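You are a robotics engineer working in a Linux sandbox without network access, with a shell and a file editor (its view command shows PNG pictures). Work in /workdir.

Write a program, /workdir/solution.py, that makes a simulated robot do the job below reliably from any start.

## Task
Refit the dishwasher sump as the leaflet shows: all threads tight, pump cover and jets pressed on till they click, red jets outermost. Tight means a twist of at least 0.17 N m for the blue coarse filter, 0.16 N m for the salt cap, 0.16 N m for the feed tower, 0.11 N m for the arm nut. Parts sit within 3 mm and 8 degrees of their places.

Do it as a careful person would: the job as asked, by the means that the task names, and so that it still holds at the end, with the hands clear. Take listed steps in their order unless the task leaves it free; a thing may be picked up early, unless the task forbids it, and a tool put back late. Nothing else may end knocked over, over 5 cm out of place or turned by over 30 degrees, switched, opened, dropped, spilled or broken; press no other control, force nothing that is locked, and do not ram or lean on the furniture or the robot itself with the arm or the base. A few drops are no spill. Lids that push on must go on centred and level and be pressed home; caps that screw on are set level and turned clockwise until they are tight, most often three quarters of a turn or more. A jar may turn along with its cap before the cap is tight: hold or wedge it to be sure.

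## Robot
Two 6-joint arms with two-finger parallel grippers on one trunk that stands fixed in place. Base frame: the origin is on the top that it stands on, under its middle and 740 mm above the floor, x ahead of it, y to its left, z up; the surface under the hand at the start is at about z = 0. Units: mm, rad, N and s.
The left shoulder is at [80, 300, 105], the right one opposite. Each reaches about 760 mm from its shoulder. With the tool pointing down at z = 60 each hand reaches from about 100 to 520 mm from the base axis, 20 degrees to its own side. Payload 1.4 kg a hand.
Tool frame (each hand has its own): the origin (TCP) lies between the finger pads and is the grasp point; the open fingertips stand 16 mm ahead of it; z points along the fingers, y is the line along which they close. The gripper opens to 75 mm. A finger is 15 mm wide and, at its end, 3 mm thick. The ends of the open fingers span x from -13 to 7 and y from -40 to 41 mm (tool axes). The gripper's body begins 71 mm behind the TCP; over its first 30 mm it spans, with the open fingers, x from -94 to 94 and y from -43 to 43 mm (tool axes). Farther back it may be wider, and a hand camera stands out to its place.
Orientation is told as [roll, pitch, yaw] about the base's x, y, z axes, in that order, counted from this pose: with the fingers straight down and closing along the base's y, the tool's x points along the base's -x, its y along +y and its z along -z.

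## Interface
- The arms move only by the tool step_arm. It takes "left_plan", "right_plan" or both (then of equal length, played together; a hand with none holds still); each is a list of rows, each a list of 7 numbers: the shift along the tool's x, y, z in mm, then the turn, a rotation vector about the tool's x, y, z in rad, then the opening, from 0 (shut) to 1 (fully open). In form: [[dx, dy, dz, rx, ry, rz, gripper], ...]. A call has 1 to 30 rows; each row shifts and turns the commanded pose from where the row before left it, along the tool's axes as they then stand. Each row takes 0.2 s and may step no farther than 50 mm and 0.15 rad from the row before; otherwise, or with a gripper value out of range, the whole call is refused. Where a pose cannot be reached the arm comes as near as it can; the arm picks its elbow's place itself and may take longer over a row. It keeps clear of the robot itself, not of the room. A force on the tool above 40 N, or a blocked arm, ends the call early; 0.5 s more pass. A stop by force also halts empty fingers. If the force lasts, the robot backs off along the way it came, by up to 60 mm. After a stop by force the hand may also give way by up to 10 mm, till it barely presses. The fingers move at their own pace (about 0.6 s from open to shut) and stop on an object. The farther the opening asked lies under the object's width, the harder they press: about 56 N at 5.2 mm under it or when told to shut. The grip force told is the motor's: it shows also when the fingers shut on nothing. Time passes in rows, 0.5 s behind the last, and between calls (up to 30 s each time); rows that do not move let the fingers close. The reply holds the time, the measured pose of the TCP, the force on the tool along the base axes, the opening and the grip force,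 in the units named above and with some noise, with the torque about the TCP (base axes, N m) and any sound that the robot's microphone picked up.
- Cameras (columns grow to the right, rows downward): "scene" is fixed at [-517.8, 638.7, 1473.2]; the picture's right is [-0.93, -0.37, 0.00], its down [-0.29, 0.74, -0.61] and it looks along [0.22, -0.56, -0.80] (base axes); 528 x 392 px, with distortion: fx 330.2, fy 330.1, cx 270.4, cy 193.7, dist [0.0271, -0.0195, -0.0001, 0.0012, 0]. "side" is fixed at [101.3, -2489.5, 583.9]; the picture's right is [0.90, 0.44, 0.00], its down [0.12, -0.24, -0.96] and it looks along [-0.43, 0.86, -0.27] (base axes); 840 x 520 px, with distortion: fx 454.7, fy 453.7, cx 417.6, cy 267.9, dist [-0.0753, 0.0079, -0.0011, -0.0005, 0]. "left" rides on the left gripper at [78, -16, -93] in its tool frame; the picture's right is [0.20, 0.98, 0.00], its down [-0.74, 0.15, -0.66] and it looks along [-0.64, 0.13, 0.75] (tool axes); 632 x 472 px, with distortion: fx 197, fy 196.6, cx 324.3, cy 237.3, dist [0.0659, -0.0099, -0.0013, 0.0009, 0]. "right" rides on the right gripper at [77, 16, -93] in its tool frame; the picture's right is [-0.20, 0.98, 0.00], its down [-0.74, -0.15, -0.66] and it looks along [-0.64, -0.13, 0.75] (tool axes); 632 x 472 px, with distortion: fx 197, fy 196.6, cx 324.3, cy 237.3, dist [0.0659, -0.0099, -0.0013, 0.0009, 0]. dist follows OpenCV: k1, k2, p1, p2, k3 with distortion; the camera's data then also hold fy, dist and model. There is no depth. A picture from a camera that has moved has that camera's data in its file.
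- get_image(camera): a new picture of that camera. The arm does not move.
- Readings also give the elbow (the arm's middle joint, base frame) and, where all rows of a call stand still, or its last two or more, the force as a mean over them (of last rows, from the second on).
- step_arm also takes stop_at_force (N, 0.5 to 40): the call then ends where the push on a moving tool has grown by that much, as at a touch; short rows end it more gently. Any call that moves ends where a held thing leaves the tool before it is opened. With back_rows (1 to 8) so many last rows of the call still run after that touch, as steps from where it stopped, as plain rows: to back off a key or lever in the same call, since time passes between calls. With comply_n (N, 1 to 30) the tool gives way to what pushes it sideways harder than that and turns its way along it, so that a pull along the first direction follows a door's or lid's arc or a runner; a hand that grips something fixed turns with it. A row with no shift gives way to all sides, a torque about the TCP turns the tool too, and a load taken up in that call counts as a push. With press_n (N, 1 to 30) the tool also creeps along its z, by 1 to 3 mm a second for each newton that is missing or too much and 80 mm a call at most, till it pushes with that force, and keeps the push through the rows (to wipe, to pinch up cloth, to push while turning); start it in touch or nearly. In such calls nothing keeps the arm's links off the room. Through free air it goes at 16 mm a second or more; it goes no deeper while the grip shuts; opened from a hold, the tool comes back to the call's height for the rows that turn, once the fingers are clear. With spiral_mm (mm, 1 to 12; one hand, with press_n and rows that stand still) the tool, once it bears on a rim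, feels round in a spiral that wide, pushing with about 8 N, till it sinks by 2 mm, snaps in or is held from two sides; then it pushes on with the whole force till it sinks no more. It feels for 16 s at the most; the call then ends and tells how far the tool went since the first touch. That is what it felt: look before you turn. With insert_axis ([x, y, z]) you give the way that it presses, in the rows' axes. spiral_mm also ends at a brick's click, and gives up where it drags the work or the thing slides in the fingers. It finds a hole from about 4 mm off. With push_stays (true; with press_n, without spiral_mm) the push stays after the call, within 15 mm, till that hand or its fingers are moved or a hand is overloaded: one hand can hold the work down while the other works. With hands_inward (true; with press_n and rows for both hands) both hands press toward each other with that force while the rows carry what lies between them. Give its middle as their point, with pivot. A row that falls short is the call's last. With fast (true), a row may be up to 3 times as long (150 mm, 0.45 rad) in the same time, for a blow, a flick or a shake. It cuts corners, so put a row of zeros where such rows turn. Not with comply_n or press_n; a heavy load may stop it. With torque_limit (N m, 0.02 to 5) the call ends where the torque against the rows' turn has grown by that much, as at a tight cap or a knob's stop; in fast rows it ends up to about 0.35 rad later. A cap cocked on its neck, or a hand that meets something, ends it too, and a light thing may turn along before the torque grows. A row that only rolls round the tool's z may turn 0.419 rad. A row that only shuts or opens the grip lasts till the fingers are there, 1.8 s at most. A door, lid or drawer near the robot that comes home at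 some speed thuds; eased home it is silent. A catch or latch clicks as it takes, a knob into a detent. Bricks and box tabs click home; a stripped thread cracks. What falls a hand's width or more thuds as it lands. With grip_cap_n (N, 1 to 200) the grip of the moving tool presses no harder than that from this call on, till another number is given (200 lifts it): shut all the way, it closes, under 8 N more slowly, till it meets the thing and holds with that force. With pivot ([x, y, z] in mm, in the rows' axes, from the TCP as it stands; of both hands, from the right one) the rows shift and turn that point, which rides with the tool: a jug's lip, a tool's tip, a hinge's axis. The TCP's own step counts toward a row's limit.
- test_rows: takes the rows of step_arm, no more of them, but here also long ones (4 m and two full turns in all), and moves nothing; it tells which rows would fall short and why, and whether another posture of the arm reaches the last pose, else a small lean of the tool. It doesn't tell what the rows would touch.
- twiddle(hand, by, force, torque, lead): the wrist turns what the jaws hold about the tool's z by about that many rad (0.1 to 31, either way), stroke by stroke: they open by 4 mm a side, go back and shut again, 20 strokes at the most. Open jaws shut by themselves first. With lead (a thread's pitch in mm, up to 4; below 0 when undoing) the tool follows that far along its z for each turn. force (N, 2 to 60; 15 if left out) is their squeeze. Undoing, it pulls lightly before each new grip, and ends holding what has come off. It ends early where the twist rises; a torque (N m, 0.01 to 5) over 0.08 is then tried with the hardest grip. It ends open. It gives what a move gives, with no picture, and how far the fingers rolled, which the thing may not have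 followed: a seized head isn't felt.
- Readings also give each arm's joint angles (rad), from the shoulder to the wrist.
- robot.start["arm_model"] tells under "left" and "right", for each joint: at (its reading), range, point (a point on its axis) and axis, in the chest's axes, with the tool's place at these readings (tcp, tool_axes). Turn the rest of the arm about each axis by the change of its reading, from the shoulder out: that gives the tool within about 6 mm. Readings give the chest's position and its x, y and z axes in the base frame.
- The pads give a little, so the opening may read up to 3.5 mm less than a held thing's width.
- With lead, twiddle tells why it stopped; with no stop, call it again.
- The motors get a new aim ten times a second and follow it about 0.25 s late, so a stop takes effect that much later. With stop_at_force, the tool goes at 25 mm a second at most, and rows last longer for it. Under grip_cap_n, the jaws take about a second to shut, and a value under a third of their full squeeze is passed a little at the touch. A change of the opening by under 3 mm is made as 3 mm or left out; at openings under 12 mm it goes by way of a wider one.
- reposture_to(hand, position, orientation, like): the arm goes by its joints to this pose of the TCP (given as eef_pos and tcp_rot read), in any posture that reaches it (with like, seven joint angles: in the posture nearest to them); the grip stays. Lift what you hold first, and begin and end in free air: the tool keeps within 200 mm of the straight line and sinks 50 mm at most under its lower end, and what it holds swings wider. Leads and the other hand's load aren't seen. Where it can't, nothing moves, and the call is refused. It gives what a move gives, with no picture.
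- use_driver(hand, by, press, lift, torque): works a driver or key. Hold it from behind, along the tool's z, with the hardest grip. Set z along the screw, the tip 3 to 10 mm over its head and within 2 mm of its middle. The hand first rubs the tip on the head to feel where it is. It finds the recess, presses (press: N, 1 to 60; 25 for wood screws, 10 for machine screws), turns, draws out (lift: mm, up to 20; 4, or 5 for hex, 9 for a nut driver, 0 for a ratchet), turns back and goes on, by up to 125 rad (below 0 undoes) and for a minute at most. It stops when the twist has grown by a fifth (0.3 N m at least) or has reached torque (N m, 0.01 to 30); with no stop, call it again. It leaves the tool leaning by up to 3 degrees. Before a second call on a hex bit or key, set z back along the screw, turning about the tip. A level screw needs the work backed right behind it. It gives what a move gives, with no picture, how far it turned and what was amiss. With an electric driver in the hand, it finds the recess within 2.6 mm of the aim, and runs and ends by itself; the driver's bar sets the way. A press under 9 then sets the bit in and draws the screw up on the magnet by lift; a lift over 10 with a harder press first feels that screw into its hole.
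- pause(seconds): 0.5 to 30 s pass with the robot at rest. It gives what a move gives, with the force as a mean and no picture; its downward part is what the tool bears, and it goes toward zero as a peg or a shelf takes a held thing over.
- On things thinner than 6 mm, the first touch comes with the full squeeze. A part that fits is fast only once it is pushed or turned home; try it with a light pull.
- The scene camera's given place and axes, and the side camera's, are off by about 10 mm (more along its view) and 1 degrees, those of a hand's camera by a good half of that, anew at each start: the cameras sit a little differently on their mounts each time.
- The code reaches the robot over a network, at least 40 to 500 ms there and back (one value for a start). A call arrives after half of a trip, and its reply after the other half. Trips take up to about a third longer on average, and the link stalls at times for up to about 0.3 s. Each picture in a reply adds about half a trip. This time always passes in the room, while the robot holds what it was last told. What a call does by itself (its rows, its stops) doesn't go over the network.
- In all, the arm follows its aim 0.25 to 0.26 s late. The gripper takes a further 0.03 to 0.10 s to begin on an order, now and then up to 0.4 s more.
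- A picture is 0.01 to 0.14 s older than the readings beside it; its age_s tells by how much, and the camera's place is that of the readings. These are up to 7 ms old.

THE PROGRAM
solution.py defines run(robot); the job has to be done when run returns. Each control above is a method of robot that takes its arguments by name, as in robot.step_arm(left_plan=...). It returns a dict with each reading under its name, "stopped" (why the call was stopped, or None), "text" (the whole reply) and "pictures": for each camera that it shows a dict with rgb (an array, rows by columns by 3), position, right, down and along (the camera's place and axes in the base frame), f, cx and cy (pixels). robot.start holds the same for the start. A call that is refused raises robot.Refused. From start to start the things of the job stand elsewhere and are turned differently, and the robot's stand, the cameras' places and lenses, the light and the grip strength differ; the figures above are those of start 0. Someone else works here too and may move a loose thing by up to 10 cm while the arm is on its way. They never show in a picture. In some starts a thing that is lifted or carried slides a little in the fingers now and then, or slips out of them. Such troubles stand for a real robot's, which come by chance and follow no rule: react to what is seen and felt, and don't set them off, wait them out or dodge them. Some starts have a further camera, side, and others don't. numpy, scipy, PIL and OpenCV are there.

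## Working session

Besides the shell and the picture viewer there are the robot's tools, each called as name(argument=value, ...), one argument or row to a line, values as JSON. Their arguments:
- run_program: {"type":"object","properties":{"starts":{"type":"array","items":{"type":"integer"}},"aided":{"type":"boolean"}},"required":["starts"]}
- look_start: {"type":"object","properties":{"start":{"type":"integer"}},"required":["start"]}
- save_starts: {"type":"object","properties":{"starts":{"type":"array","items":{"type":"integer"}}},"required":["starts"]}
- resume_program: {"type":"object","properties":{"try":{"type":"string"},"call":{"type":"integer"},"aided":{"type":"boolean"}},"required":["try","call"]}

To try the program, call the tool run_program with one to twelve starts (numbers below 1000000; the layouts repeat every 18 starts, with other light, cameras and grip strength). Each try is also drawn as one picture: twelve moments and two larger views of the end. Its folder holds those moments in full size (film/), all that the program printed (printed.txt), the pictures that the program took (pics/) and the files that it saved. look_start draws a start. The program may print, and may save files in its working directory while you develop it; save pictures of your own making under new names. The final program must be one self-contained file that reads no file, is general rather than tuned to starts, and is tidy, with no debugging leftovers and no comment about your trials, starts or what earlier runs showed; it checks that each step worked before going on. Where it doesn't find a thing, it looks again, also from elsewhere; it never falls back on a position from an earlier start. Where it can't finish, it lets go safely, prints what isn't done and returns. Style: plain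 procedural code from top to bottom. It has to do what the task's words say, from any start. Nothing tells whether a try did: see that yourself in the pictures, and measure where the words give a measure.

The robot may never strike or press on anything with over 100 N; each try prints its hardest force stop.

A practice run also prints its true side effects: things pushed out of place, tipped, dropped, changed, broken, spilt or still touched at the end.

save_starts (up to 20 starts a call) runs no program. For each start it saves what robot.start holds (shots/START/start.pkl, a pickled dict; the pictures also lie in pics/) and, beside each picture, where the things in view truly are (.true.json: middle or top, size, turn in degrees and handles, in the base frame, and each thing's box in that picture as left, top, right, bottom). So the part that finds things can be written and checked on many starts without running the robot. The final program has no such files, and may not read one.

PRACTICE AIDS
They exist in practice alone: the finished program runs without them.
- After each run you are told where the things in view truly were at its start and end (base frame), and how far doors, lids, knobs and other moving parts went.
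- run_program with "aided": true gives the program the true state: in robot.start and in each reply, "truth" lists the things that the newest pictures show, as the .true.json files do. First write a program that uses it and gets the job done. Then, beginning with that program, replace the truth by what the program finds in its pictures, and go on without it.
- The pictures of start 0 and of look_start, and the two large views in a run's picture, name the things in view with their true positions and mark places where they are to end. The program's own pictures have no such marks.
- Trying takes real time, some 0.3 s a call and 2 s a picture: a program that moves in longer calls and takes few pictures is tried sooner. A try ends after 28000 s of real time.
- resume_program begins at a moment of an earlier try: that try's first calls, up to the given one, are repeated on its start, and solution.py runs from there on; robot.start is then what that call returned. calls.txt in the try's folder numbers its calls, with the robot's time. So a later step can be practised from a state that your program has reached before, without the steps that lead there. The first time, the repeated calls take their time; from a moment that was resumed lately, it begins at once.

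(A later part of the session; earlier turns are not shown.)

View /workdir/tmp/a.png

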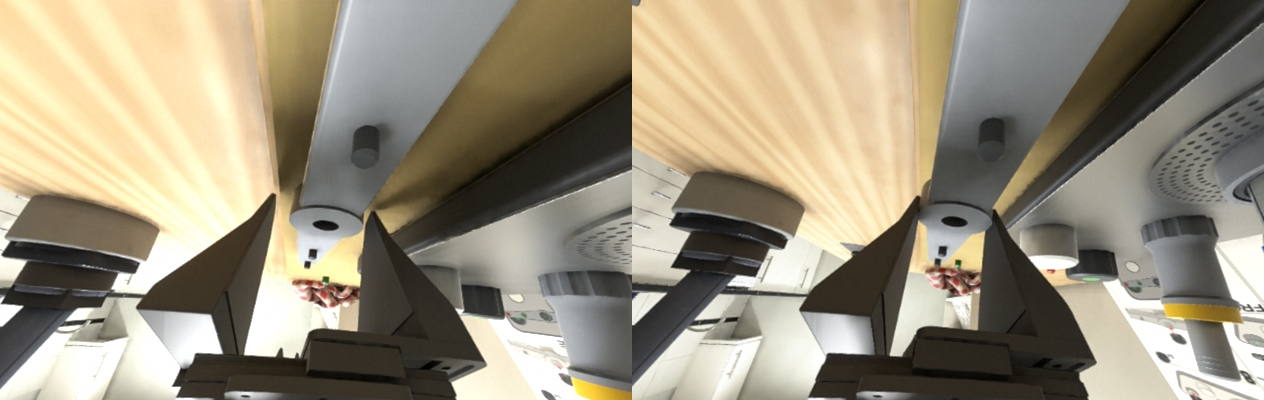

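```bash
cd /workdir; ls; wc -l src/*.py solution.py; cat tmp/r1.log | tail -30; ps aux | grep python | head
```

```text
dev
pics
runs
shots
solution.py
src
start0
tmp
   144 src/a_geometry.py
    97 src/b_shapes.py
   219 src/c_vision.py
   168 src/d_robot.py
    81 src/e_room.py
   148 src/f_motion.py
   296 src/g_finding.py
   278 src/h_planning.py
   583 src/i_handling.py
    76 src/j_job.py
  2035 solution.py
  4125 total

real	14m15.026s
user	27m39.638s
sys	0m2.605s
agent     9971  0.0  0.0   4320  2592 ?        S    03:50   0:00 grep python
```

```bash
cd /workdir; cat src/a_geometry.py src/b_shapes.py src/c_vision.py
```

```text
import re
import types

import cv2
import numpy as np
from scipy.spatial.transform import Rotation

# ---------------------------------------------------------------- frames

EX, EY, UP = np.eye(3)
Record = types.SimpleNamespace


def unit(v):
    v = np.asarray(v, float)
    return v / np.maximum(np.linalg.norm(v, axis=-1, keepdims=True), 1e-9)


def norm(v):
    return np.linalg.norm(v, axis=-1)


def turn(w):
    return cv2.Rodrigues(np.asarray(w, float))[0]


def turns(axis, angles):
    """Rotations about a coordinate axis (0, 1 or 2), one for each angle."""
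    c, s = np.cos(angles), np.sin(angles)
    i, j = (axis + 1) % 3, (axis + 2) % 3
    R = np.zeros(np.shape(angles) + (3, 3))
    R[..., axis, axis], R[..., i, i], R[..., j, j], R[..., j, i], R[..., i, j] = 1, c, c, s, -s
    return R


def turn_vector(R):
    return Rotation.from_matrix(R).as_rotvec()


def frame(R=np.eye(3), p=(0, 0, 0)):
    R, p = np.asarray(R, float), np.asarray(p, float)
    T = np.zeros(np.broadcast_shapes(R.shape[:-2], p.shape[:-1]) + (4, 4))
    T[..., :3, :3], T[..., :3, 3], T[..., 3, 3] = R, p, 1
    return T


def inverse(T):
    R = np.swapaxes(T[..., :3, :3], -1, -2)
    return frame(R, -(R @ T[..., :3, 3:])[..., 0])


def apply(T, points):
    points = np.asarray(points, float)
    if T.ndim == 2:
        return points @ T[:3, :3].T + T[:3, 3]
    return points @ np.swapaxes(T[..., :3, :3], -1, -2) + T[..., None, :3, 3]


def shifted(T, d):
    return frame(T[..., :3, :3], T[..., :3, 3] + d)


def nudged(T, d):
    return frame(turn(d[3:]) @ T[:3, :3], T[:3, 3] + d[:3])


def difference(A, B):
    return np.r_[A[:3, 3] - B[:3, 3], turn_vector(A[:3, :3] @ B[:3, :3].T)]


def swung(T, centre, w):
    """The frame turned by the rotation vector w about a point."""
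    R = turn(w)
    return frame(R @ T[:3, :3], centre + R @ (T[:3, 3] - centre))


def aligning(a, b):
    """The least rotation vector that takes direction a to direction b."""
    c = np.cross(a, b)
    return unit(c if norm(c) > 1e-9 else np.cross(a, (0.6, 0.8, 0))) * np.arctan2(norm(c), np.dot(a, b))


def angle_between(a, b):
    return float(np.arctan2(norm(np.cross(a, b)), np.dot(a, b)))


# ---------------------------------------------------------------- arm kinematics

SHOULDER, UPPER_ARM, FOREARM, FOREARM_BEND, WRIST = (20., 104.9), 264., 252.24, 0.2402, 74.05
HAND = np.array([44., 0., 166.2])
JOINT_LOW = np.array([-2.5, -1.5, 0.45, -1.536, -1.535, -2.059])
JOINT_HIGH = np.array([2.5, 2.059, 3.0, 1.536, 1.535, 2.059])


def forward(base, q):
    """Tool frame, joint points and joint axes for joint angles (the last axis of q)."""
    yaw = turns(2, q[..., 0])
    out, side = yaw[..., 0], yaw[..., 1]

    def link(length, angle):
        return length * (np.sin(angle)[..., None] * out + np.cos(angle)[..., None] * UP)

    pitch = q[..., 1] + q[..., 2] + q[..., 3]
    shoulder = base + SHOULDER[0] * out + SHOULDER[1] * UP
    elbow = shoulder + link(UPPER_ARM, q[..., 1])
    wrist = elbow + link(FOREARM, q[..., 1] + q[..., 2] - FOREARM_BEND)
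    centre = wrist + link(WRIST, pitch)
    carrier = yaw @ turns(1, pitch)
    R = carrier @ turns(0, q[..., 4]) @ turns(2, q[..., 5])
    points = np.stack([base + 0 * out, shoulder, elbow, wrist, centre, centre], -2)
    axes = np.stack([UP + 0 * out, side, side, side, carrier[..., 0], R[..., 2]], -2)
    return frame(R, centre + R @ HAND), points, axes


def joints_for(base, T):
    """Joint angles for tool frames; beyond the arm's length the elbow angle leaves its range."""
    centre = T[..., :3, 3] - T[..., :3, :3] @ HAND - base
    yaw = np.arctan2(centre[..., 1], centre[..., 0])
    M = turns(2, -yaw) @ T[..., :3, :3]
    pitch = np.arctan2(M[..., 0, 2], M[..., 2, 2]) % (2 * np.pi)
    r = np.hypot(centre[..., 0], centre[..., 1]) - SHOULDER[0] - WRIST * np.sin(pitch)
    z = centre[..., 2] - SHOULDER[1] - WRIST * np.cos(pitch)
    bend = np.arccos(np.clip((r * r + z * z - UPPER_ARM ** 2 - FOREARM ** 2) / (2 * UPPER_ARM * FOREARM), -1, 1))
    lean = np.arctan2(r, z) - np.arctan2(FOREARM * np.sin(bend), UPPER_ARM + FOREARM * np.cos(bend))
    return np.stack([yaw, lean, bend + FOREARM_BEND, pitch - lean - bend - FOREARM_BEND,
                     -np.arcsin(M[..., 1, 2].clip(-1, 1)), np.arctan2(M[..., 1, 0], M[..., 1, 1])], -1)


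def joint_room(q):
    """How far, in rad, the joint nearest to a limit is from it."""
    return np.minimum(q - JOINT_LOW, JOINT_HIGH - q).min(-1)


def tool_frame(p, heading, pitch):
    """A tool that points down, leaning its tip outward along the heading by the pitch."""
    return frame(turns(2, heading) @ turns(1, np.pi - np.asarray(pitch)), p)


def note(job, *a):  # DEV
    if hasattr(job.robot, "note"): job.robot.note(*a)  # DEV


def snap(job, *a):  # DEV
    if hasattr(job.robot, "snap"): job.robot.snap(job, *a)  # DEV
from a_geometry import *
from scipy.spatial import ConvexHull

# ---------------------------------------------------------------- shapes (mm)


def lathe(profile, x=0., y=0., smooth=()):
    """A turned solid from (radius, height) corners; the smooth ones show no edge."""
    return Record(kind="lathe", profile=np.array(profile, float), at=np.array([x, y, 0.]), smooth=smooth)


def hull(points, edges=()):
    """A convex solid, with the straight edges of it that pictures show."""
    points = np.array(points, float)
    return Record(kind="hull", points=points, at=points.mean(0), edges=np.array(edges, float).reshape(-1, 2, 3),
                  planes=np.unique(ConvexHull(points).equations.round(6), axis=0))


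def prism(outline, bottom, top, rims):
    rings = [[(x, y, z) for x, y in outline] for z in (bottom, top)]
    return hull(rings[0] + rings[1], [(rings[k][i - 1], rings[k][i]) for k in rims for i in range(len(outline))])


def rounded(a, b, r):
    return [(sx * (a - r) + r * np.cos(t), sy * (b - r) + r * np.sin(t))
            for k, (sx, sy) in enumerate([(1, 1), (-1, 1), (-1, -1), (1, -1)])
            for t in np.radians(90 * k + np.arange(0, 91, 15))]


def box(low, high):
    return hull([(x, y, z) for x in (low[0], high[0]) for y in (low[1], high[1]) for z in (low[2], high[2])])


BOARD_TOP, PLATE_TOP = 11., 34.8
FILTER_SEAT, SALT_SEAT, PUMP_SEAT, TOWER_SEAT = (-18.1, 82.1), (36.1, -100.4), (-52.2, -52.4), (22.1, 0.)


def collar(seat, outer, inner, top):
    return lathe([(outer, PLATE_TOP), (outer, top), (inner, top), (inner, PLATE_TOP)], *seat)


def stud(radius, bottom, top, x=0., y=0.):
    return lathe([(radius, bottom), (radius, top), (0, top)], x, y)


SUMP = [prism(rounded(93.9, 142.2, 30.5), 11.9, 31, [0]), prism(rounded(90.2, 138.4, 26.9), BOARD_TOP, 34.4, [1]),
        collar(FILTER_SEAT, 27, 23, 50.5), collar(SALT_SEAT, 22.1, 18.2, 47.6), collar(PUMP_SEAT, 22, 19, 46.1),
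        stud(13.1, PLATE_TOP, 47.4, *TOWER_SEAT), stud(2.9, PLATE_TOP, 52.5, *PUMP_SEAT)]

NIPPLES, WING_TOP = (-125.4, -68.1, 68.1, 125.4), 15.5
WING = np.array([(12, -18.1), (140.2, -12), (148.1, -5.6), (148.1, 5.6), (140.2, 12), (12, 18.1)])
SHAPES = {
    "sieve": [lathe([(27.1, 0), (52.2, 0), (52.2, 2), (29.7, 2), (29.7, 15.6), (27.1, 15.6), (27.1, 0)], smooth=[6])],
    "strainer": [lathe([(0, 0), (18.1, 0), (18.1, 24.7), (15, 24.7), (15, 3.6), (0, 3.6)])],
    "impeller": [lathe([(0, 0), (17, 0), (17, 3.1), (7, 3.1), (7, 26.3), (0, 26.3)])],
    "fine filter": [lathe([(20.5, 0), (23, 0), (23, 7.6), (23, 33.8), (23, 42), (20.5, 42), (20.5, 33.8), (20.5, 7.6),
                           (20.5, 0)], smooth=[8])],
    "pump cover": [lathe([(0, 30), (22.3, 30), (22.3, 0), (25.4, 0), (25.4, 30.5), (23.2, 33.1), (0, 33.1)])],
    "salt cap": [lathe([(0, 27), (22.5, 27), (22.5, 0), (26.2, 0), (26.2, 29), (24.1, 31.1), (9, 31.1), (0, 31.1)])],
    "coarse filter": [lathe([(0, 0), (19, 0), (19, 41.1), (25.2, 41.1), (25.2, 51.1), (0, 51.1)])],
    "tower": [lathe([(0, 12), (13.1, 12), (13.1, 0), (18.3, 0), (18.3, 14.8), (15.1, 23.4), (15.1, 58), (17.1, 58),
                     (17.1, 61.9), (8.1, 61.9), (8.1, 103.1), (0, 103.1)], smooth=[1])],
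    "ring": [lathe([(9.3, 0), (16.1, 0), (16.1, 8.8), (9.3, 8.8), (9.3, 0)], smooth=[4])],
    "spray arm": [lathe([(8.2, 0), (23, 0), (23, 18.4), (8.2, 18.4), (8.2, 0)], smooth=[4]),
                  prism(WING, 3.6, WING_TOP, [0, 1]), prism(-WING, 3.6, WING_TOP, [0, 1])]
                 + [stud(3.9, WING_TOP, 24.6, x) for x in NIPPLES],
    "nut": [lathe([(0, 15), (8.3, 15), (8.3, 0), (15.4, 0), (15.4, 17.2), (12, 20.2), (0, 20.2)])],
    "jet": [lathe([(0, 10), (4.2, 10), (4.2, 0), (7.93, 0), (7.93, 13.9), (3.8, 18.2), (1.9, 18.2), (1.9, 12), (0, 12)],
                  smooth=[1, 7])],
}

# The right hand's fingers in its tool frame, y counted outward from each pad; the left hand is its mirror image.
FINGER_LINES = np.array([
    [(7.8, 2.5, 12.4), (7.9, 7.2, -14.7), (8.3, 24.2, -56.2), (8.6, 23.9, -64.3), (7.2, .3, 12.3), (7, .8, -10),
     (7, 3.1, -50), (7.6, 3.2, -63.6), (-4.8, .1, 11), (-16.2, -.1, -4.3), (-46.6, 2, -37.2)],
    [(8.1, 1.2, 12.1), (8.6, 5.7, -15), (8.3, 21.2, -50.8), (6.6, 23.2, -62.4), (5.6, .1, 14.6), (6.3, 1, -10),
     (6.7, 3.2, -50), (8.2, 3.2, -62.7), (-4.5, -.2, 14.1), (-17.9, 0, -.8), (-48.6, 2.1, -35.3)]])
FINGER_EDGES = [(0, 1), (1, 2), (2, 3), (0, 4), (5, 6), (8, 9), (9, 10)]


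def finger_wires(width, mirror):
    edges = []
    for lines, side, extra in zip(FINGER_LINES, (1, -1), ((3, 7), (4, 8))):
        corners = (lines + (0, width / 2, 0)) * (1, side * mirror, 1)
        edges += [corners[[i, j]] for i, j in FINGER_EDGES + [extra]]
    return [Record(kind="wires", edges=np.array(edges), at=np.zeros(3))]


def gripper_solids(width):
    """What of the gripper can hide things from its camera."""
    sections = [(15.5, -6, 0, 3), (-14.7, -29, 0.3, 8), (-54, -70, 2, 25.5), (-70, -80, 2, 25.5)]
    solids = [box((-94, -50, -110), (10, 50, -60))]
    for side in (1, -1):
        rings = [[(x, side * (y + width / 2), z) for x in (back, 9) for y in (inner, outer)]
                 for z, back, inner, outer in sections]
        solids += [hull(rings[0] + rings[1]), hull(rings[1] + rings[2] + rings[3])]
    return solids
from b_shapes import *

# ---------------------------------------------------------------- pictures

GAMMA = 2.2


def make_view(picture, T, blockers=()):
    rgb = np.ascontiguousarray(picture["rgb"])
    return Record(rgb=rgb, T=T, blockers=list(blockers), slopes=None, colours=None,
                  f=np.array([picture["f"], picture.get("fy", picture["f"])]), c=np.array([picture["cx"], picture["cy"]]),
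                  dist=np.array(picture.get("dist", np.zeros(5)), float),
                  tone=cv2.GaussianBlur(np.log(rgb.astype(np.float32) + 40), (0, 0), 0.6),
                  light=cv2.GaussianBlur((rgb.astype(np.float32) / 255) ** GAMMA, (0, 0), 0.6))


def project(view, P):
    X = (np.asarray(P, float) - view.T[:3, 3]) @ view.T[:3, :3]
    depth = np.maximum(X[..., 2], 1e-3)
    x, y = X[..., 0] / depth, X[..., 1] / depth
    r2 = np.minimum(x * x + y * y, 5)
    k1, k2, p1, p2, k3 = view.dist
    s = 1 + r2 * (k1 + r2 * (k2 + r2 * k3))
    uv = np.stack([x * s + 2 * p1 * x * y + p2 * (r2 + 2 * x * x), y * s + p1 * (r2 + 2 * y * y) + 2 * p2 * x * y], -1)
    return np.where(X[..., 2:] > 5, uv * view.f + view.c, -999.).clip(-999, 1999)


def in_picture(view, uv, margin=4):
    height, width = view.rgb.shape[:2]
    return (uv > margin).all(-1) & (uv[..., 0] < width - 1 - margin) & (uv[..., 1] < height - 1 - margin)


def solid_edges(solid, eye, spacing):
    """Points, tangents and outward directions on the creases and outlines of a solid."""
    if solid.kind != "lathe":
        if not len(solid.edges):
            return [np.zeros((0, 3))] * 3
        a, b = solid.edges[:, 0], solid.edges[:, 1]
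        ends = np.cumsum(norm(b - a))
        along = np.arange(spacing / 2, ends[-1], spacing * (2 if solid.kind == "hull" else 1))
        i = np.searchsorted(ends, along)
        tangent = unit(b - a)[i]
        P = b[i] - tangent * (ends[i] - along)[:, None]
        return P, tangent, np.cross(tangent, UP) + np.sign(P[:, 2:] - solid.at[2]) * UP
    found, profile, e = [], solid.profile, eye - solid.at
    normals = unit(np.diff(profile, axis=0))[:, ::-1] * (1, -1)
    for i, (r, z) in enumerate(profile):
        if r > 0 and i not in solid.smooth:
            m = unit(normals[max(i - 1, 0)] + normals[min(i, len(normals) - 1)])
            a = np.linspace(0, 2 * np.pi, int(min(max(6.3 * r / spacing, 14), 90)), endpoint=False)
            u = np.stack([np.cos(a), np.sin(a), 0 * a], 1)
            found.append((solid.at + r * u + z * UP, u[:, [1, 0, 2]] * (-1, 1, 0), m[0] * u + m[1] * UP))
    for (r0, z0), (r1, z1), (nr, nz) in zip(profile, profile[1:], normals):
        c = (r0 - nz / nr * (e[2] - z0)) / max(np.hypot(e[0], e[1]), 1e-6) if nr > 0.3 and abs(z1 - z0) > 1.5 else 1
        if abs(c) < 1:
            for a in np.arctan2(e[1], e[0]) + np.arccos(c) * np.array([1, -1]):
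                u = np.array([np.cos(a), np.sin(a), 0])
                A, D = r0 * u + z0 * UP, (r1 - r0) * u + (z1 - z0) * UP
                k = int(np.sqrt(max(D @ D - (D @ unit(e - A)) ** 2, 0)) / spacing + 0.7)
                t = (np.arange(k)[:, None] + 0.5) / max(k, 1)
                found.append((solid.at + A + t * D, 0 * t + unit(D), 0 * t + nr * u + nz * UP))
    return [np.vstack(x) for x in zip(*found)]


def solid_hides(solid, P, eye):
    """Which of the points the solid hides from the eye."""
    D = eye - P
    if solid.kind == "wires":
        return np.zeros(len(P), bool)
    if solid.kind == "hull":
        rate = D @ solid.planes[:, :3].T
        t = -(P @ solid.planes[:, :3].T + solid.planes[:, 3]) / np.where(rate == 0, 1e-12, rate)
        return np.where(rate < 0, t, 0).max(1).clip(0) < np.where(rate >= 0, t, 1).min(1).clip(None, 1)
    P = P - solid.at
    (r0, z0), (r1, z1) = solid.profile[:-1].T, solid.profile[1:].T
    z1 = np.where(z1 == z0, z0 + 0.01, z1)
    slope = (r1 - r0) / (z1 - z0)
    u, v = r0 + slope * (P[:, 2:] - z0), slope * D[:, 2:]
    a = (D[:, :2] ** 2).sum(1)[:, None] - v * v
    b = (P[:, :2] * D[:, :2]).sum(1)[:, None] - u * v
    square = b * b - a * ((P[:, :2] ** 2).sum(1)[:, None] - u * u)
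    t = (-b + np.array([1, -1])[:, None, None] * np.sqrt(np.abs(square))) / (a + 1e-12)
    z = P[:, 2:] + t * D[:, 2:]
    return ((square > 0) & (t > 0) & (t < 1) & ((z - z0) * (z - z1) <= 0)).any((0, 2))


def solid_size(solid):
    """Radius of a ball round the solid's reference point that holds all of it."""
    if solid.kind == "lathe":
        return norm(solid.profile).max()
    return norm(solid.points - solid.at).max() if solid.kind == "hull" else 0.


def unhidden(P, eye, things):
    """Which points none of the things, each a shape and its pose, hides from the eye."""
    seen = np.ones(len(P), bool)
    if not len(P):
        return seen
    middle = P.mean(0)
    spread, way = norm(P - middle).max(), eye - middle
    for shape, T in things:
        for solid in shape:
            offset = apply(T, solid.at) - middle
            if norm(offset - way * np.clip(offset @ way / (way @ way), 0, 1)) < spread + solid_size(solid) and seen.any():
                seen[seen] = ~solid_hides(solid, (P[seen] - T[:3, 3]) @ T[:3, :3], (eye - T[:3, 3]) @ T[:3, :3])
    return seen


def visible_edges(view, shape, T, others=(), pixels=3.):
    """Edge points and tangents, in the shape's frame, that the view shows."""
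    eye = (view.T[:3, 3] - T[:3, 3]) @ T[:3, :3]
    found = [solid_edges(s, eye, pixels * norm(eye - s.at) / view.f[0]) for s in shape]
    P, tangent, out = [np.vstack(x) for x in zip(*found)]
    seen = in_picture(view, project(view, apply(T, P)))
    lifted = apply(T, P + 0.25 * out + 0.1 * unit(eye - P))
    seen[seen] = unhidden(lifted[seen], view.T[:3, 3], [(shape, T), *view.blockers, *others])
    return P[seen], tangent[seen]


def edge_geometry(view, T, P, tangent):
    """Picture places and normals of edge points, and how the pose moves them along those normals."""
    W = apply(T, P)
    uv = project(view, W + 0.05 * np.vstack([np.zeros(3), np.eye(3)])[:, None])
    flow = (uv[1:] - uv[0]) / 0.05
    d = unit(np.einsum("kn,kni->ni", T[:3, :3] @ tangent.T, flow))
    n = d[:, ::-1] * (-1, 1)
    G = (flow * n).sum(2).T
    return uv[0], n, np.c_[G, np.cross(W - T[:3, 3], G)]


def edge_profiles(view, uv, n, reach):
    """Slopes across edge points. Short profiles are taken in linear light, where blur does not shift an edge."""
    s = np.arange(-reach - 1, reach + 1.01, 0.5)
    grid = (uv[:, None] + s[:, None] * n[:, None]).astype(np.float32)
    values = cv2.remap(view.tone if reach > 2 else view.light, grid[..., 0], grid[..., 1], cv2.INTER_LINEAR,
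                       borderMode=cv2.BORDER_REPLICATE)
    if reach <= 2:
        values = values / (GAMMA * (values.mean(1, keepdims=True) + 0.03))
    return norm(values[:, 2:] - values[:, :-2])


def strength(slope):
    slope = np.maximum(slope - 0.015, 0)
    return slope / (slope + 0.08)


def nearest_edges(slopes, reach):
    """Offset and weight of the best edge along each profile."""
    s = np.arange(-reach, reach + 0.01, 0.5)
    a, b, c = slopes[:, :-2], slopes[:, 1:-1], slopes[:, 2:]
    offset = s + 0.25 * (a - c) / np.minimum(a - 2 * b + c, -1e-6)
    merit = ((b >= a) & (b > c) & (b > 0.025)) * b ** 0.3 * np.exp(-0.5 * (s / (0.6 * reach)) ** 2)
    i = np.arange(len(slopes)), merit.argmax(1)
    return np.where(merit[i] > 0, offset[i], 0), (merit[i] > 0) * strength(b[i])


def best_shift(view, uv, n, reach):
    """The shift in the picture that lays most edge points on like-directed edges, and its score."""
    if view.slopes is None:
        gx, gy = [cv2.Sobel(view.tone, -1, a, 1 - a, scale=0.125) for a in (1, 0)]
        xx, xy, yy = (gx * gx).sum(2), (gx * gy).sum(2), (gy * gy).sum(2)
        along = [cv2.sqrt(np.abs(xx * c * c + 2 * xy * c * s + yy * s * s))
                 for c, s in unit(turns(2, np.arange(8) * np.pi / 8)[:, :2, 0]).tolist()]
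        clear = [np.maximum(along[k] - along[k - 4] - 0.01, 0) for k in range(8)]
        view.slopes = [np.pad((255 * cv2.GaussianBlur(g / (g + 0.06), (0, 0), 1.2)).astype(np.uint8), 64) for g in clear]
    kinds = np.round(np.arctan2(n[:, 1], n[:, 0]) * 8 / np.pi).astype(int) % 8
    total = np.zeros((2 * reach + 1,) * 2, np.int32)
    for (u, v), k in zip(uv.round().astype(int) + 64 - reach, kinds):
        total += view.slopes[k][v:v + 2 * reach + 1, u:u + 2 * reach + 1]
    v, u = np.unravel_index(total.argmax(), total.shape)
    return np.array([u - reach, v - reach], float), total.max() / 255 / len(uv)


def search_edges(slopes, J, prior, off, reach, rng):
    """The small motion that puts most edge points on edges, by an annealed random search."""
    merit = strength(slopes) * (0.25 + 0.75 * slopes / (cv2.dilate(slopes, np.ones((1, 5))) + 1e-6)) ** 2
    cov = np.linalg.inv(J.T @ J / len(J) / (0.4 * reach) ** 2 + prior)
    mean, best, rows = np.zeros(6), np.zeros(6), np.arange(len(J)) * merit.shape[1]
    for _ in range(9):
        d = np.vstack([best, mean + rng.standard_normal((200, 6)) @ np.linalg.cholesky(cov).T])
        table = cv2.GaussianBlur(merit, (0, 1), max(0.8, 0.7 * np.sqrt(6 * np.mean((J @ cov) * J))))
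        table[:, [0, -1]] = merit.mean()
        at = (d @ J.T * 2 + merit.shape[1] / 2).clip(0, merit.shape[1] - 1).astype(int)
        value = table.ravel()[at + rows].sum(1) - 0.5 * (((d + off) @ prior) * (d + off)).sum(1)
        top = d[np.argsort(-value)[:20]]
        cov, mean, best = 0.3 * cov + 0.7 * np.cov(top.T), top.mean(0), top[0]
    return best


def fit(views, shape, T0, spread, others=(), shift=0, reaches=(4,), start=None, seed=0):
    """The pose near T0 that lays a shape's edges on those of the pictures.

    spread holds the prior's deviations or its information matrix. The score is the mean match, 0 to 1.
    """
    prior = np.diag(np.asarray(spread, float) ** -2) if np.ndim(spread) == 1 else spread
    T, rng = T0 if start is None else start, np.random.default_rng(seed)
    for stage, reach in [("shift", shift)] * bool(shift) + [("search", r) for r in reaches] + [("polish", 1.5)] * 2:
        edges = [(v, *visible_edges(v, shape, T, others)) for v in views]
        edges = [(v, *edge_geometry(v, T, P, tangent)) for v, P, tangent in edges if len(P) >= 8]
        if not edges:
            return Record(T=T, score=0., count=0, information=0 * prior)
        J, off = np.vstack([e[3] for e in edges]), difference(T, T0)
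        if stage == "shift":
            goal = np.concatenate([n @ best_shift(v, uv, n, reach)[0] for v, uv, n, _ in edges])
            T = nudged(T, np.linalg.solve(0.05 * J.T @ J + prior, 0.05 * J.T @ goal - prior @ off))
            continue
        slopes = np.vstack([edge_profiles(v, uv, n, reach) for v, uv, n, _ in edges])
        if stage == "search":
            T = nudged(T, search_edges(slopes, J, prior, off, reach, rng))
            continue
        goal, weight = nearest_edges(slopes, reach)
        d = np.zeros(6)
        for _ in range(4):
            w = weight / (1 + ((goal - J @ d) / 0.6) ** 2)
            information = (J.T * w) @ J
            d = np.linalg.solve(information + prior, J.T @ (w * goal) - prior @ off)
        T = nudged(T, d)
    match = np.sqrt(weight) * np.exp(-0.5 * ((goal - J @ d) / 0.7) ** 2)
    return Record(T=T, score=float(match.mean()), count=len(J), information=information)
```

```bash
cd /workdir; cat src/d_robot.py src/e_room.py src/f_motion.py
```

```text
from c_vision import *

# ---------------------------------------------------------------- where the hands truly are

# An arm's errors: base shift and turn, joint offsets, sag under gravity, backlash, tool shift and turn,
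# and a rest that changes with posture.
BASE, OFFSET, SAG, BACKLASH, TOOL, REST = [slice(6 * i, 6 * i + 6) for i in range(6)]
ERROR_SPREAD = np.r_[20, 20, 6, .012, .012, .04, [.03] * 3, [.045] * 3, 1e-4, .018, .016, .04, .04, .01, [.001] * 6,
                     [1.5] * 3, [.006] * 3, [.45] * 3, [.0023] * 3]
FRICTION_LAG = np.array([.005, .010, .011, .008, .005, .003])
STIFFNESS = np.array([80., 80, 80, 10, 10, 10])


class Unfinished(Exception):
    """The job cannot go on."""


class Setback(Exception):
    """A step went wrong and has to be begun again."""


def read_pose(reply, hand):
    R = Rotation.from_euler("xyz", reply[hand + "_tcp_rot"]).as_matrix() @ np.diag([-1., 1., -1.])
    return frame(R, reply[hand + "_eef_pos"])


def new_arm(start, hand):
    side = 1 if hand == "left" else -1
    base = np.array([60., 300. * side + start["chest position"][1], 0.])
    q = joints_for(base, read_pose(start, hand))
    return Record(name=hand, side=side, base=base, q=q, aim=q, aim_checks=2, sense=np.zeros(6), opening=75., width=75.,
                  errors=np.zeros(36), cov=np.diag(ERROR_SPREAD ** 2), seen_q=q, mount=None, grey=(.15, -.05),
                  load=None, held=None, force=np.zeros(3), torque=np.zeros(3))


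def take_readings(arm, reply):
    q = joints_for(arm.base, read_pose(reply, arm.name))
    arm.sense = np.where(np.abs(q - arm.q) > .004, np.sign(q - arm.q), arm.sense)
    arm.q, arm.width = q, reply[arm.name + "_gripper_width"]
    arm.force, arm.torque = np.array(reply[arm.name + "_wrist_force"]), np.array(reply[arm.name + "_ft_torque"])


def gravity_levers(arm, q):
    T, points, axes = forward(arm.base, q)
    weight = T[..., :3, 3] - T[..., :3, :3] @ (44, 0, 110)
    return (np.cross(weight[..., None, :] - points, -UP) * axes).sum(-1) / 1000


def joint_errors(arm, q):
    return arm.errors[OFFSET] + arm.errors[SAG] * gravity_levers(arm, q) + arm.errors[BACKLASH] * arm.sense


def end_errors(arm):
    """The base's and the tool's errors as frames."""
    foot = frame(p=arm.base)
    return nudged(foot, arm.errors[BASE]) @ inverse(foot), nudged(np.eye(4), arm.errors[TOOL] + arm.errors[REST])


def true_pose(arm, q=None):
    q = arm.q if q is None else q
    base, tool = end_errors(arm)
    return base @ forward(arm.base, q + joint_errors(arm, q))[0] @ tool


def joints_to(arm, T):
    """The joint readings at which the tool truly is at T."""
    base, tool = end_errors(arm)
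    q = joints_for(arm.base, inverse(base) @ T @ inverse(tool))
    return q - joint_errors(arm, q - arm.errors[OFFSET])


def error_jacobian(arm, point, q):
    """How each error shifts and turns the hand, taken at a point."""
    def twists(axes, through):
        return np.vstack([np.cross(axes, point - through).T, axes.T])

    def rigid(R, origin):
        return np.hstack([np.vstack([R, 0 * R]), twists(R.T, origin)])

    T, points, axes = forward(arm.base, q + joint_errors(arm, q))
    joints, tool = twists(axes, points), rigid(T[:3, :3], T[:3, 3])
    return np.hstack([rigid(np.eye(3), arm.base), joints, joints * gravity_levers(arm, q), joints * arm.sense, tool, tool])


def calibrate_mount(arm, pictures):
    """Finds the camera's place on the hand from the open fingers, which stay sharp in the mean of its pictures."""
    first, pose = pictures[0]
    axes = Rotation.from_matrix(np.array([first[k] for k in ("right", "down", "along")]).T).as_matrix()
    given = inverse(pose) @ frame(axes, first["position"])
    view = make_view({**first, "rgb": np.mean([p["rgb"] for p, _ in pictures], 0)}, np.eye(4))
    fingers, T0 = finger_wires(75, -arm.side), inverse(given)
    lever = np.eye(6)
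    lever[:3, 3:] = np.cross(np.eye(3), -T0[:3, 3]).T
    prior = lever.T @ np.diag(np.r_[[6.] * 3, [.01] * 3] ** -2) @ lever
    best = max((fit([view], fingers, T0, prior, shift=shift, reaches=reaches, seed=seed)
                for seed in range(3) for shift, reaches in ((0, (18, 10, 5, 3)), (30, (12, 6, 3)))), key=lambda f: f.score)
    arm.mount = inverse(best.T)


def locate_view(job, arm, view, learn=True):
    """Sets a view's place from the sump in it, and learns the arm's errors and the sump's drift from that."""
    kept = np.ones(36)
    kept[REST] = np.exp(-norm(arm.q - arm.seen_q) ** 2 / 0.3 ** 2) * 0.9
    arm.errors, arm.seen_q = arm.errors * kept, arm.q
    arm.cov = arm.cov * np.outer(kept, kept) + np.diag((1 - kept ** 2) * ERROR_SPREAD ** 2)
    place_view(arm, view)
    H = -error_jacobian(arm, job.sump[:3, 3], arm.q)
    cov = H @ arm.cov @ H.T + job.drift
    G = error_jacobian(arm, view.T[:3, 3], arm.q)
    doubt = np.sqrt(np.diag(G @ arm.cov @ G.T + job.drift))
    pixels = view.f[0] * (norm(doubt[3:]) + norm(doubt[:3]) / 250)
    shift, reaches = (40, (14, 8, 4)) if pixels > 25 else (16, (8, 4)) if pixels > 7 else (0, (4,))
    prior = np.linalg.inv(2 * cov)
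    found = fit([view], SUMP, job.sump, prior, bodies(job), shift, reaches)
    if found.count < 80 or found.score < 0.45:
        return found
    information = 0.15 * found.information
    share = np.linalg.inv(np.eye(6) + information @ cov)
    pull = share @ (0.15 * (found.information + prior) @ difference(found.T, job.sump))
    arm.errors = arm.errors + arm.cov @ H.T @ pull
    move_sump(job, nudged(job.sump, job.drift @ pull))
    if learn:
        arm.cov = arm.cov - arm.cov @ H.T @ share @ information @ H @ arm.cov
        job.drift = job.drift - job.drift @ share @ information @ job.drift
    place_view(arm, view)
    return found


def move_sump(job, T):
    for part in job.parts:
        if part.seated:
            part.T = T @ inverse(job.sump) @ part.T
    job.sump = T


def allow_drift(job, distance):
    """The sump stands loose on its board, so it may have slid this far."""
    job.drift = job.drift + np.diag([1, 1, 0, 0, 0, 1e-4]) * distance ** 2


def place_view(arm, view):
    view.arm, view.q, view.tool = arm, arm.q, true_pose(arm)
    view.T, view.blockers = view.tool @ arm.mount, [(gripper_solids(arm.width), view.tool)]


def bodies(job, without=None):
    """Shapes and poses of the parts whose places are known."""
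    return [(part.shape, part.T) for part in job.parts if part.T is not None and part is not without]


def find_sump(views, places):
    """Tries places for the sump against all views and fits the best; None where it is not seen."""
    def merit(view, T):
        P, tangent = visible_edges(view, SUMP, T, pixels=5.)
        return len(P) * max(best_shift(view, *edge_geometry(view, T, P, tangent)[:2], 24)[1] - 0.25, 0) if len(P) > 50 else 0

    merits = np.array([[merit(view, T) for view in views] for T in places])
    tries = []
    for i in np.argsort(-merits.sum(1))[:3]:
        for k in np.argsort(-merits[i])[:2]:
            view = views[k]
            found = fit([view], SUMP, places[i], [40, 40, 15, .06, .06, .08], shift=30, reaches=(14, 8, 4))
            tries.append(((found.score - 0.35) * found.count, found, view))
    _, found, view = max(tries, key=lambda t: t[0])
    if found.score < 0.45 or found.count < 80:
        return None
    level = swung(found.T, view.T[:3, 3], turn_vector(places[0][:3, :3] @ found.T[:3, :3].T))
    return shifted(level, -level[2, 3] * UP)
from d_robot import *

# ---------------------------------------------------------------- keeping clear

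BOARD = box((-190, -420, -5), (106, 420, BOARD_TOP))
PEG = stud(14, BOARD_TOP, 21, -147, 235)
LEAFLET = hull([(x, y, z) for y in (-275, 275) for x, z in ((135, 0), (300, 265), (400, 265), (400, 0))])
TOWEL = box((-190, -700, 0), (130, -505, 85))
POSTS = [stud(60, 0, 60), stud(30, 0, 900), stud(55, 0, 150, 60, 300), stud(55, 0, 150, 60, -300)]


def fixtures(job):
    return [(SUMP, job.sump), ([BOARD, PEG, LEAFLET, TOWEL], job.board), (POSTS, np.eye(4))]


def solid_distance(solid, P):
    """A lower bound on the distance of points from a solid whose hollows are filled; below 0 inside."""
    if solid.kind == "hull":
        return (P @ solid.planes[:, :3].T + solid.planes[:, 3]).max(-1)
    r, z = np.hypot(P[:, 0] - solid.at[0], P[:, 1] - solid.at[1]), P[:, 2]
    return np.min([np.maximum(r - max(r0, r1), np.maximum(z0 - z, z - z1))
                   for (r0, z0), (r1, z1) in zip(solid.profile, solid.profile[1:]) if z1 > z0], 0)


def clearance(P, radii, obstacles, floor=True):
    """For each set of balls, its least distance from the obstacles, told up to 25 mm."""
    flat, radii = P.reshape(-1, 3), np.broadcast_to(radii, P.shape[:-1]).ravel()
    least = np.minimum(flat[:, 2] - radii, 25) if floor else np.full(len(flat), 25.)
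    order = np.argsort(flat[:, 1])
    across, margin = flat[order, 1], 25 + radii.max(initial=0)
    for shape, T in obstacles:
        for solid in shape:
            corners = apply(T, outline_points([solid]))
            low, high = corners.min(0) - margin, corners.max(0) + margin
            near = order[np.searchsorted(across, low[1]):np.searchsorted(across, high[1])]
            near = near[((flat[near] > low) & (flat[near] < high)).all(1)]
            distance = solid_distance(solid, (flat[near] - T[:3, 3]) @ T[:3, :3])
            least[near] = np.minimum(least[near], distance - radii[near])
    return least.reshape(P.shape[:-1]).min(-1)


def outline_points(shape, count=12):
    """Points whose convex hull is about that of the shape."""
    ring = turns(2, np.arange(count) * 2 * np.pi / count)[:, :, 0]
    return np.vstack([s.points if s.kind == "hull" else
                      np.vstack([s.at + r * ring + z * UP for r, z in s.profile if r > 0]) for s in shape])


def hand_balls(arm, width):
    """Balls, in the tool frame, that stand for the fingers, the gripper's body, the camera and the wrist."""
    balls = []
    for z, back, thick in [(15.5, -5, 2.6), (9, -9, 3.6), (2, -15, 4.8), (-6, -21, 6), (-15, -29, 7.5), (-27, -41, 13),
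                           (-40, -54, 18.5), (-54, -70, 24.5)]:
        for x in np.linspace(7.5, back, 2 + int((7.5 - back) / 16)):
            balls += [(x, side * (width / 2 + y), z, 0.02 * (15.5 - z)) for side in (1, -1) for y in (0, thick)]
    half = max(43, width / 2 + 25) - 8
    balls += [(x, y, -71 if x < -50 else -68, 11) for x in np.linspace(-86, 0, 6) for y in np.linspace(-half, half, 5)]
    balls += [(x, -16 * arm.side + y, z, 13) for x, z in ((85, -85), (65, -104), (92, -106), (35, -115)) for y in (-13, 13)]
    balls += [(-44, 0, z, 40) for z in (-105, -140, -175, -210)]
    balls = np.array(balls)
    return balls[:, :3], balls[:, 3]


def self_clearance(arm, q, T):
    """Distance of the hand from its own upper arm and foot, the trunk, the other arm at rest and the beam under both."""
    balls = np.array([(10, 25, 3, 13), (10, -25, 3, 13), (82, -16 * arm.side, -130, 18), (-44, 0, -130, 40),
                      (-44, 0, -215, 40)] + [(x, y, -64, 17) for x in (-85, -2) for y in (-53, 53)])
    P, points = apply(T, balls[:, :3]), forward(arm.base, q)[1]
    least = norm(np.maximum(np.abs(P) - (45, 402, 55), 0))
    other = arm.base - 600 * arm.side * EY
    for a, b, radius in ((points[..., 1:2, :], points[..., 2:3, :], 47), (arm.base, arm.base + 64 * UP, 59),
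                         (0 * UP, 900 * UP, 20), (other, other + 380 * UP, 72)):
        t = (((P - a) * (b - a)).sum(-1) / ((b - a) ** 2).sum(-1)).clip(0, 1)
        least = np.minimum(least, norm(P - a - t[..., None] * (b - a)) - radius)
    return (least - balls[:, 3]).min(-1)


def ease(arm, T):
    """How far tool poses are from the arm's limits, in rad; below 0 where it cannot take them."""
    q = joints_to(arm, T)
    return np.minimum(joint_room(q), 0.03 + self_clearance(arm, q, T) / 100)
from e_room import *

# ---------------------------------------------------------------- moving


def listen(job, reply):
    job.clicks += len(re.findall(r"heard:.*(snap|click)", reply["text"]))
    return reply


def send(job, arm, aims, **options):
    """Plays commanded joint angles as rows, and returns the last reply."""
    for first in range(0, len(aims), 30):
        chunk = np.vstack([arm.aim, aims[first:first + 30]])
        poses = forward(arm.base, chunk)[0]
        steps = inverse(poses[:-1]) @ poses[1:]
        rows = np.c_[steps[:, :3, 3], turn_vector(steps[:, :3, :3]), np.full(len(steps), arm.opening / 75)]
        reply = listen(job, job.robot.step_arm(**{arm.name + "_plan": rows.round(6).tolist()}, **options))
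        take_readings(arm, reply)
        arm.aim = chunk[-1]
        reply["short"] = "out of reach" in reply["text"]
        if "on the row's line" in reply["text"]:
            along = in_steps(arm, chunk, 2)
            arm.aim = along[norm(along - arm.q).argmin()]
        elif reply["stopped"] or reply["short"]:
            arm.aim, arm.aim_checks = arm.q, 0
        if reply["stopped"] or reply["short"]:
            break
    if arm.load:
        arm.load.T = true_pose(arm) @ arm.held
        if arm.opening == 0 and (arm.width < 3 or "left the tool" in reply["text"]):
            raise Setback("it slipped out of the fingers")
    return reply


def in_steps(arm, qs, pace):
    """Cuts a path of joint angles into rows of about even length."""
    fine = np.vstack([np.linspace(a, b, 12)[:-1] for a, b in zip(qs, qs[1:])] + [qs[-1]])
    poses = forward(arm.base, fine)[0]
    steps = inverse(poses[:-1]) @ poses[1:]
    effort = np.r_[0, np.cumsum(np.maximum(norm(steps[:, :3, 3]), 350 * norm(turn_vector(steps[:, :3, :3]))) + 1e-6)]
    at = np.linspace(0, effort[-1], int(effort[-1] / pace) + 2)
    return np.stack([np.interp(at, effort, fine[:, j]) for j in range(6)], 1)


def follow(job, arm, qs, pace=36, down=None, **options):
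    """Moves through joint readings, leading each joint by its friction lag.

    With down, the hand is in touch and bears down with that many newtons. In free air, the miss at the end
    corrects what is taken to be the commanded pose.
    """
    path = in_steps(arm, [arm.q, *np.clip(qs, JOINT_LOW + 0.02, JOINT_HIGH - 0.02)], pace)
    aims = path[1:] + FRICTION_LAG * np.tanh(np.diff(path, axis=0) * min(len(path) - 1, 4) / 0.005)
    if down:
        T, points, axes = forward(arm.base, path[1:])
        levers = apply(T, [arm.held[:3, 3] if arm.load else 14 * UP]) - points
        aims = aims - np.cross(axes, levers)[..., 2] * down / 1000 / STIFFNESS
    aims = np.vstack([in_steps(arm, [a, b], 46)[1:] for a, b in zip([arm.aim, *aims], aims)])
    reply = send(job, arm, aims, **options)
    if down is None and not (reply["stopped"] or reply["short"]):
        arm.aim_checks += 1
        arm.aim = arm.aim + (arm.q - path[-1]).clip(-.06, .06) * max(1 / arm.aim_checks, 0.35)
    return reply


def line(arm, A, B):
    """Joint readings along the straight way between two tool poses."""
    d = difference(B, A)
    count = int(max(norm(d[:3]) / 15, norm(d[3:]) / 0.08)) + 1
    return list(joints_to(arm, np.array([nudged(A, d * (i + 1) / count) for i in range(count)])))


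def glide(job, arm, T, pace=20, down=None):
    return follow(job, arm, line(arm, true_pose(arm), T), pace, down)


def settle(job, arm, T, point, tolerance, tries=4):
    """Corrects the pose until a point of the tool frame is within the tolerance, sideways, of where T has it."""
    for _ in range(tries):
        now = true_pose(arm)
        miss = (apply(now, point) - apply(T, point)) * (1, 1, 0.4)
        if norm(miss) < tolerance and norm(difference(now, T)[3:]) < 0.03:
            break
        glide(job, arm, T)


def set_grip(job, arm, opening):
    arm.opening = float(np.clip(opening, 0, 75))
    send(job, arm, [arm.aim] * 2)


def take_picture(job, arm):
    return listen(job, job.robot.get_image(camera=arm.name))["pictures"][arm.name]


def look(job, arm):
    """A picture from a hand, placed by the sump; if that isn't where it was, it is sought further out."""
    view, drift = make_view(take_picture(job, arm), np.eye(4)), job.drift
    for slide in (0, 6, 25):
        allow_drift(job, slide)
        found = locate_view(job, arm, view)
        note(job, "    sump", slide, found.count, found.score, difference(job.sump, job.board)[[0, 1, 5]] * (1, 1, 57.3))
        if found.count < 140 or found.score >= 0.45:
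            return view
    job.drift = drift
    T = find_sump([view], [shifted(job.sump, (x, y, 0)) for x in range(-90, 91, 45) for y in range(-90, 91, 45)])
    if T is not None and norm((T - job.sump)[:3, 3]) > 15:
        move_sump(job, T)
        allow_drift(job, 20)
        locate_view(job, arm, view)
    return view


def polar_pose(arm, bearing, radius, height, pitch):
    """A pose round the arm's base; bearings, in degrees, count away from the other arm."""
    heading = np.radians(bearing) * arm.side
    return tool_frame(arm.base + (radius * np.cos(heading), radius * np.sin(heading), height), heading, np.radians(pitch))


SURVEY = [(0, 280, 240, 20), (-40, 280, 240, 20), (-65, 200, 185, 5), (-15, 160, 175, 5), (40, 160, 175, 5),
          (45, 280, 240, 20)]


def survey(job):
    """Looks over the bench with both hands, and from that learns their cameras' places and their errors."""
    shots = []
    for arm in job.arms.values():
        for place in SURVEY:
            follow(job, arm, [joints_to(arm, polar_pose(arm, *place))])
            shots.append((arm, arm.q, arm.sense, take_picture(job, arm)))
        calibrate_mount(arm, [(picture, forward(arm.base, q)[0]) for a, q, _, picture in shots if a is arm])
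    views = [make_view(picture, np.eye(4)) for *_, picture in shots]

    def at_shot(i):
        arm, arm.q, arm.sense, _ = shots[i]
        return arm

    for i, view in enumerate(views):
        place_view(at_shot(i), view)
    job.sump = job.board = find_sump(views, [frame(p=(x, y, 0)) for x in (350, 410) for y in range(-160, 361, 40)])
    if job.sump is None:
        raise Unfinished("the sump was not found")
    for i in sorted(range(len(views)), key=lambda i: -len(visible_edges(views[i], SUMP, job.sump)[0])):
        locate_view(job, at_shot(i), views[i])
    for i, view in enumerate(views):
        locate_view(job, at_shot(i), view, learn=False)
        view.slopes = None
    return views
```

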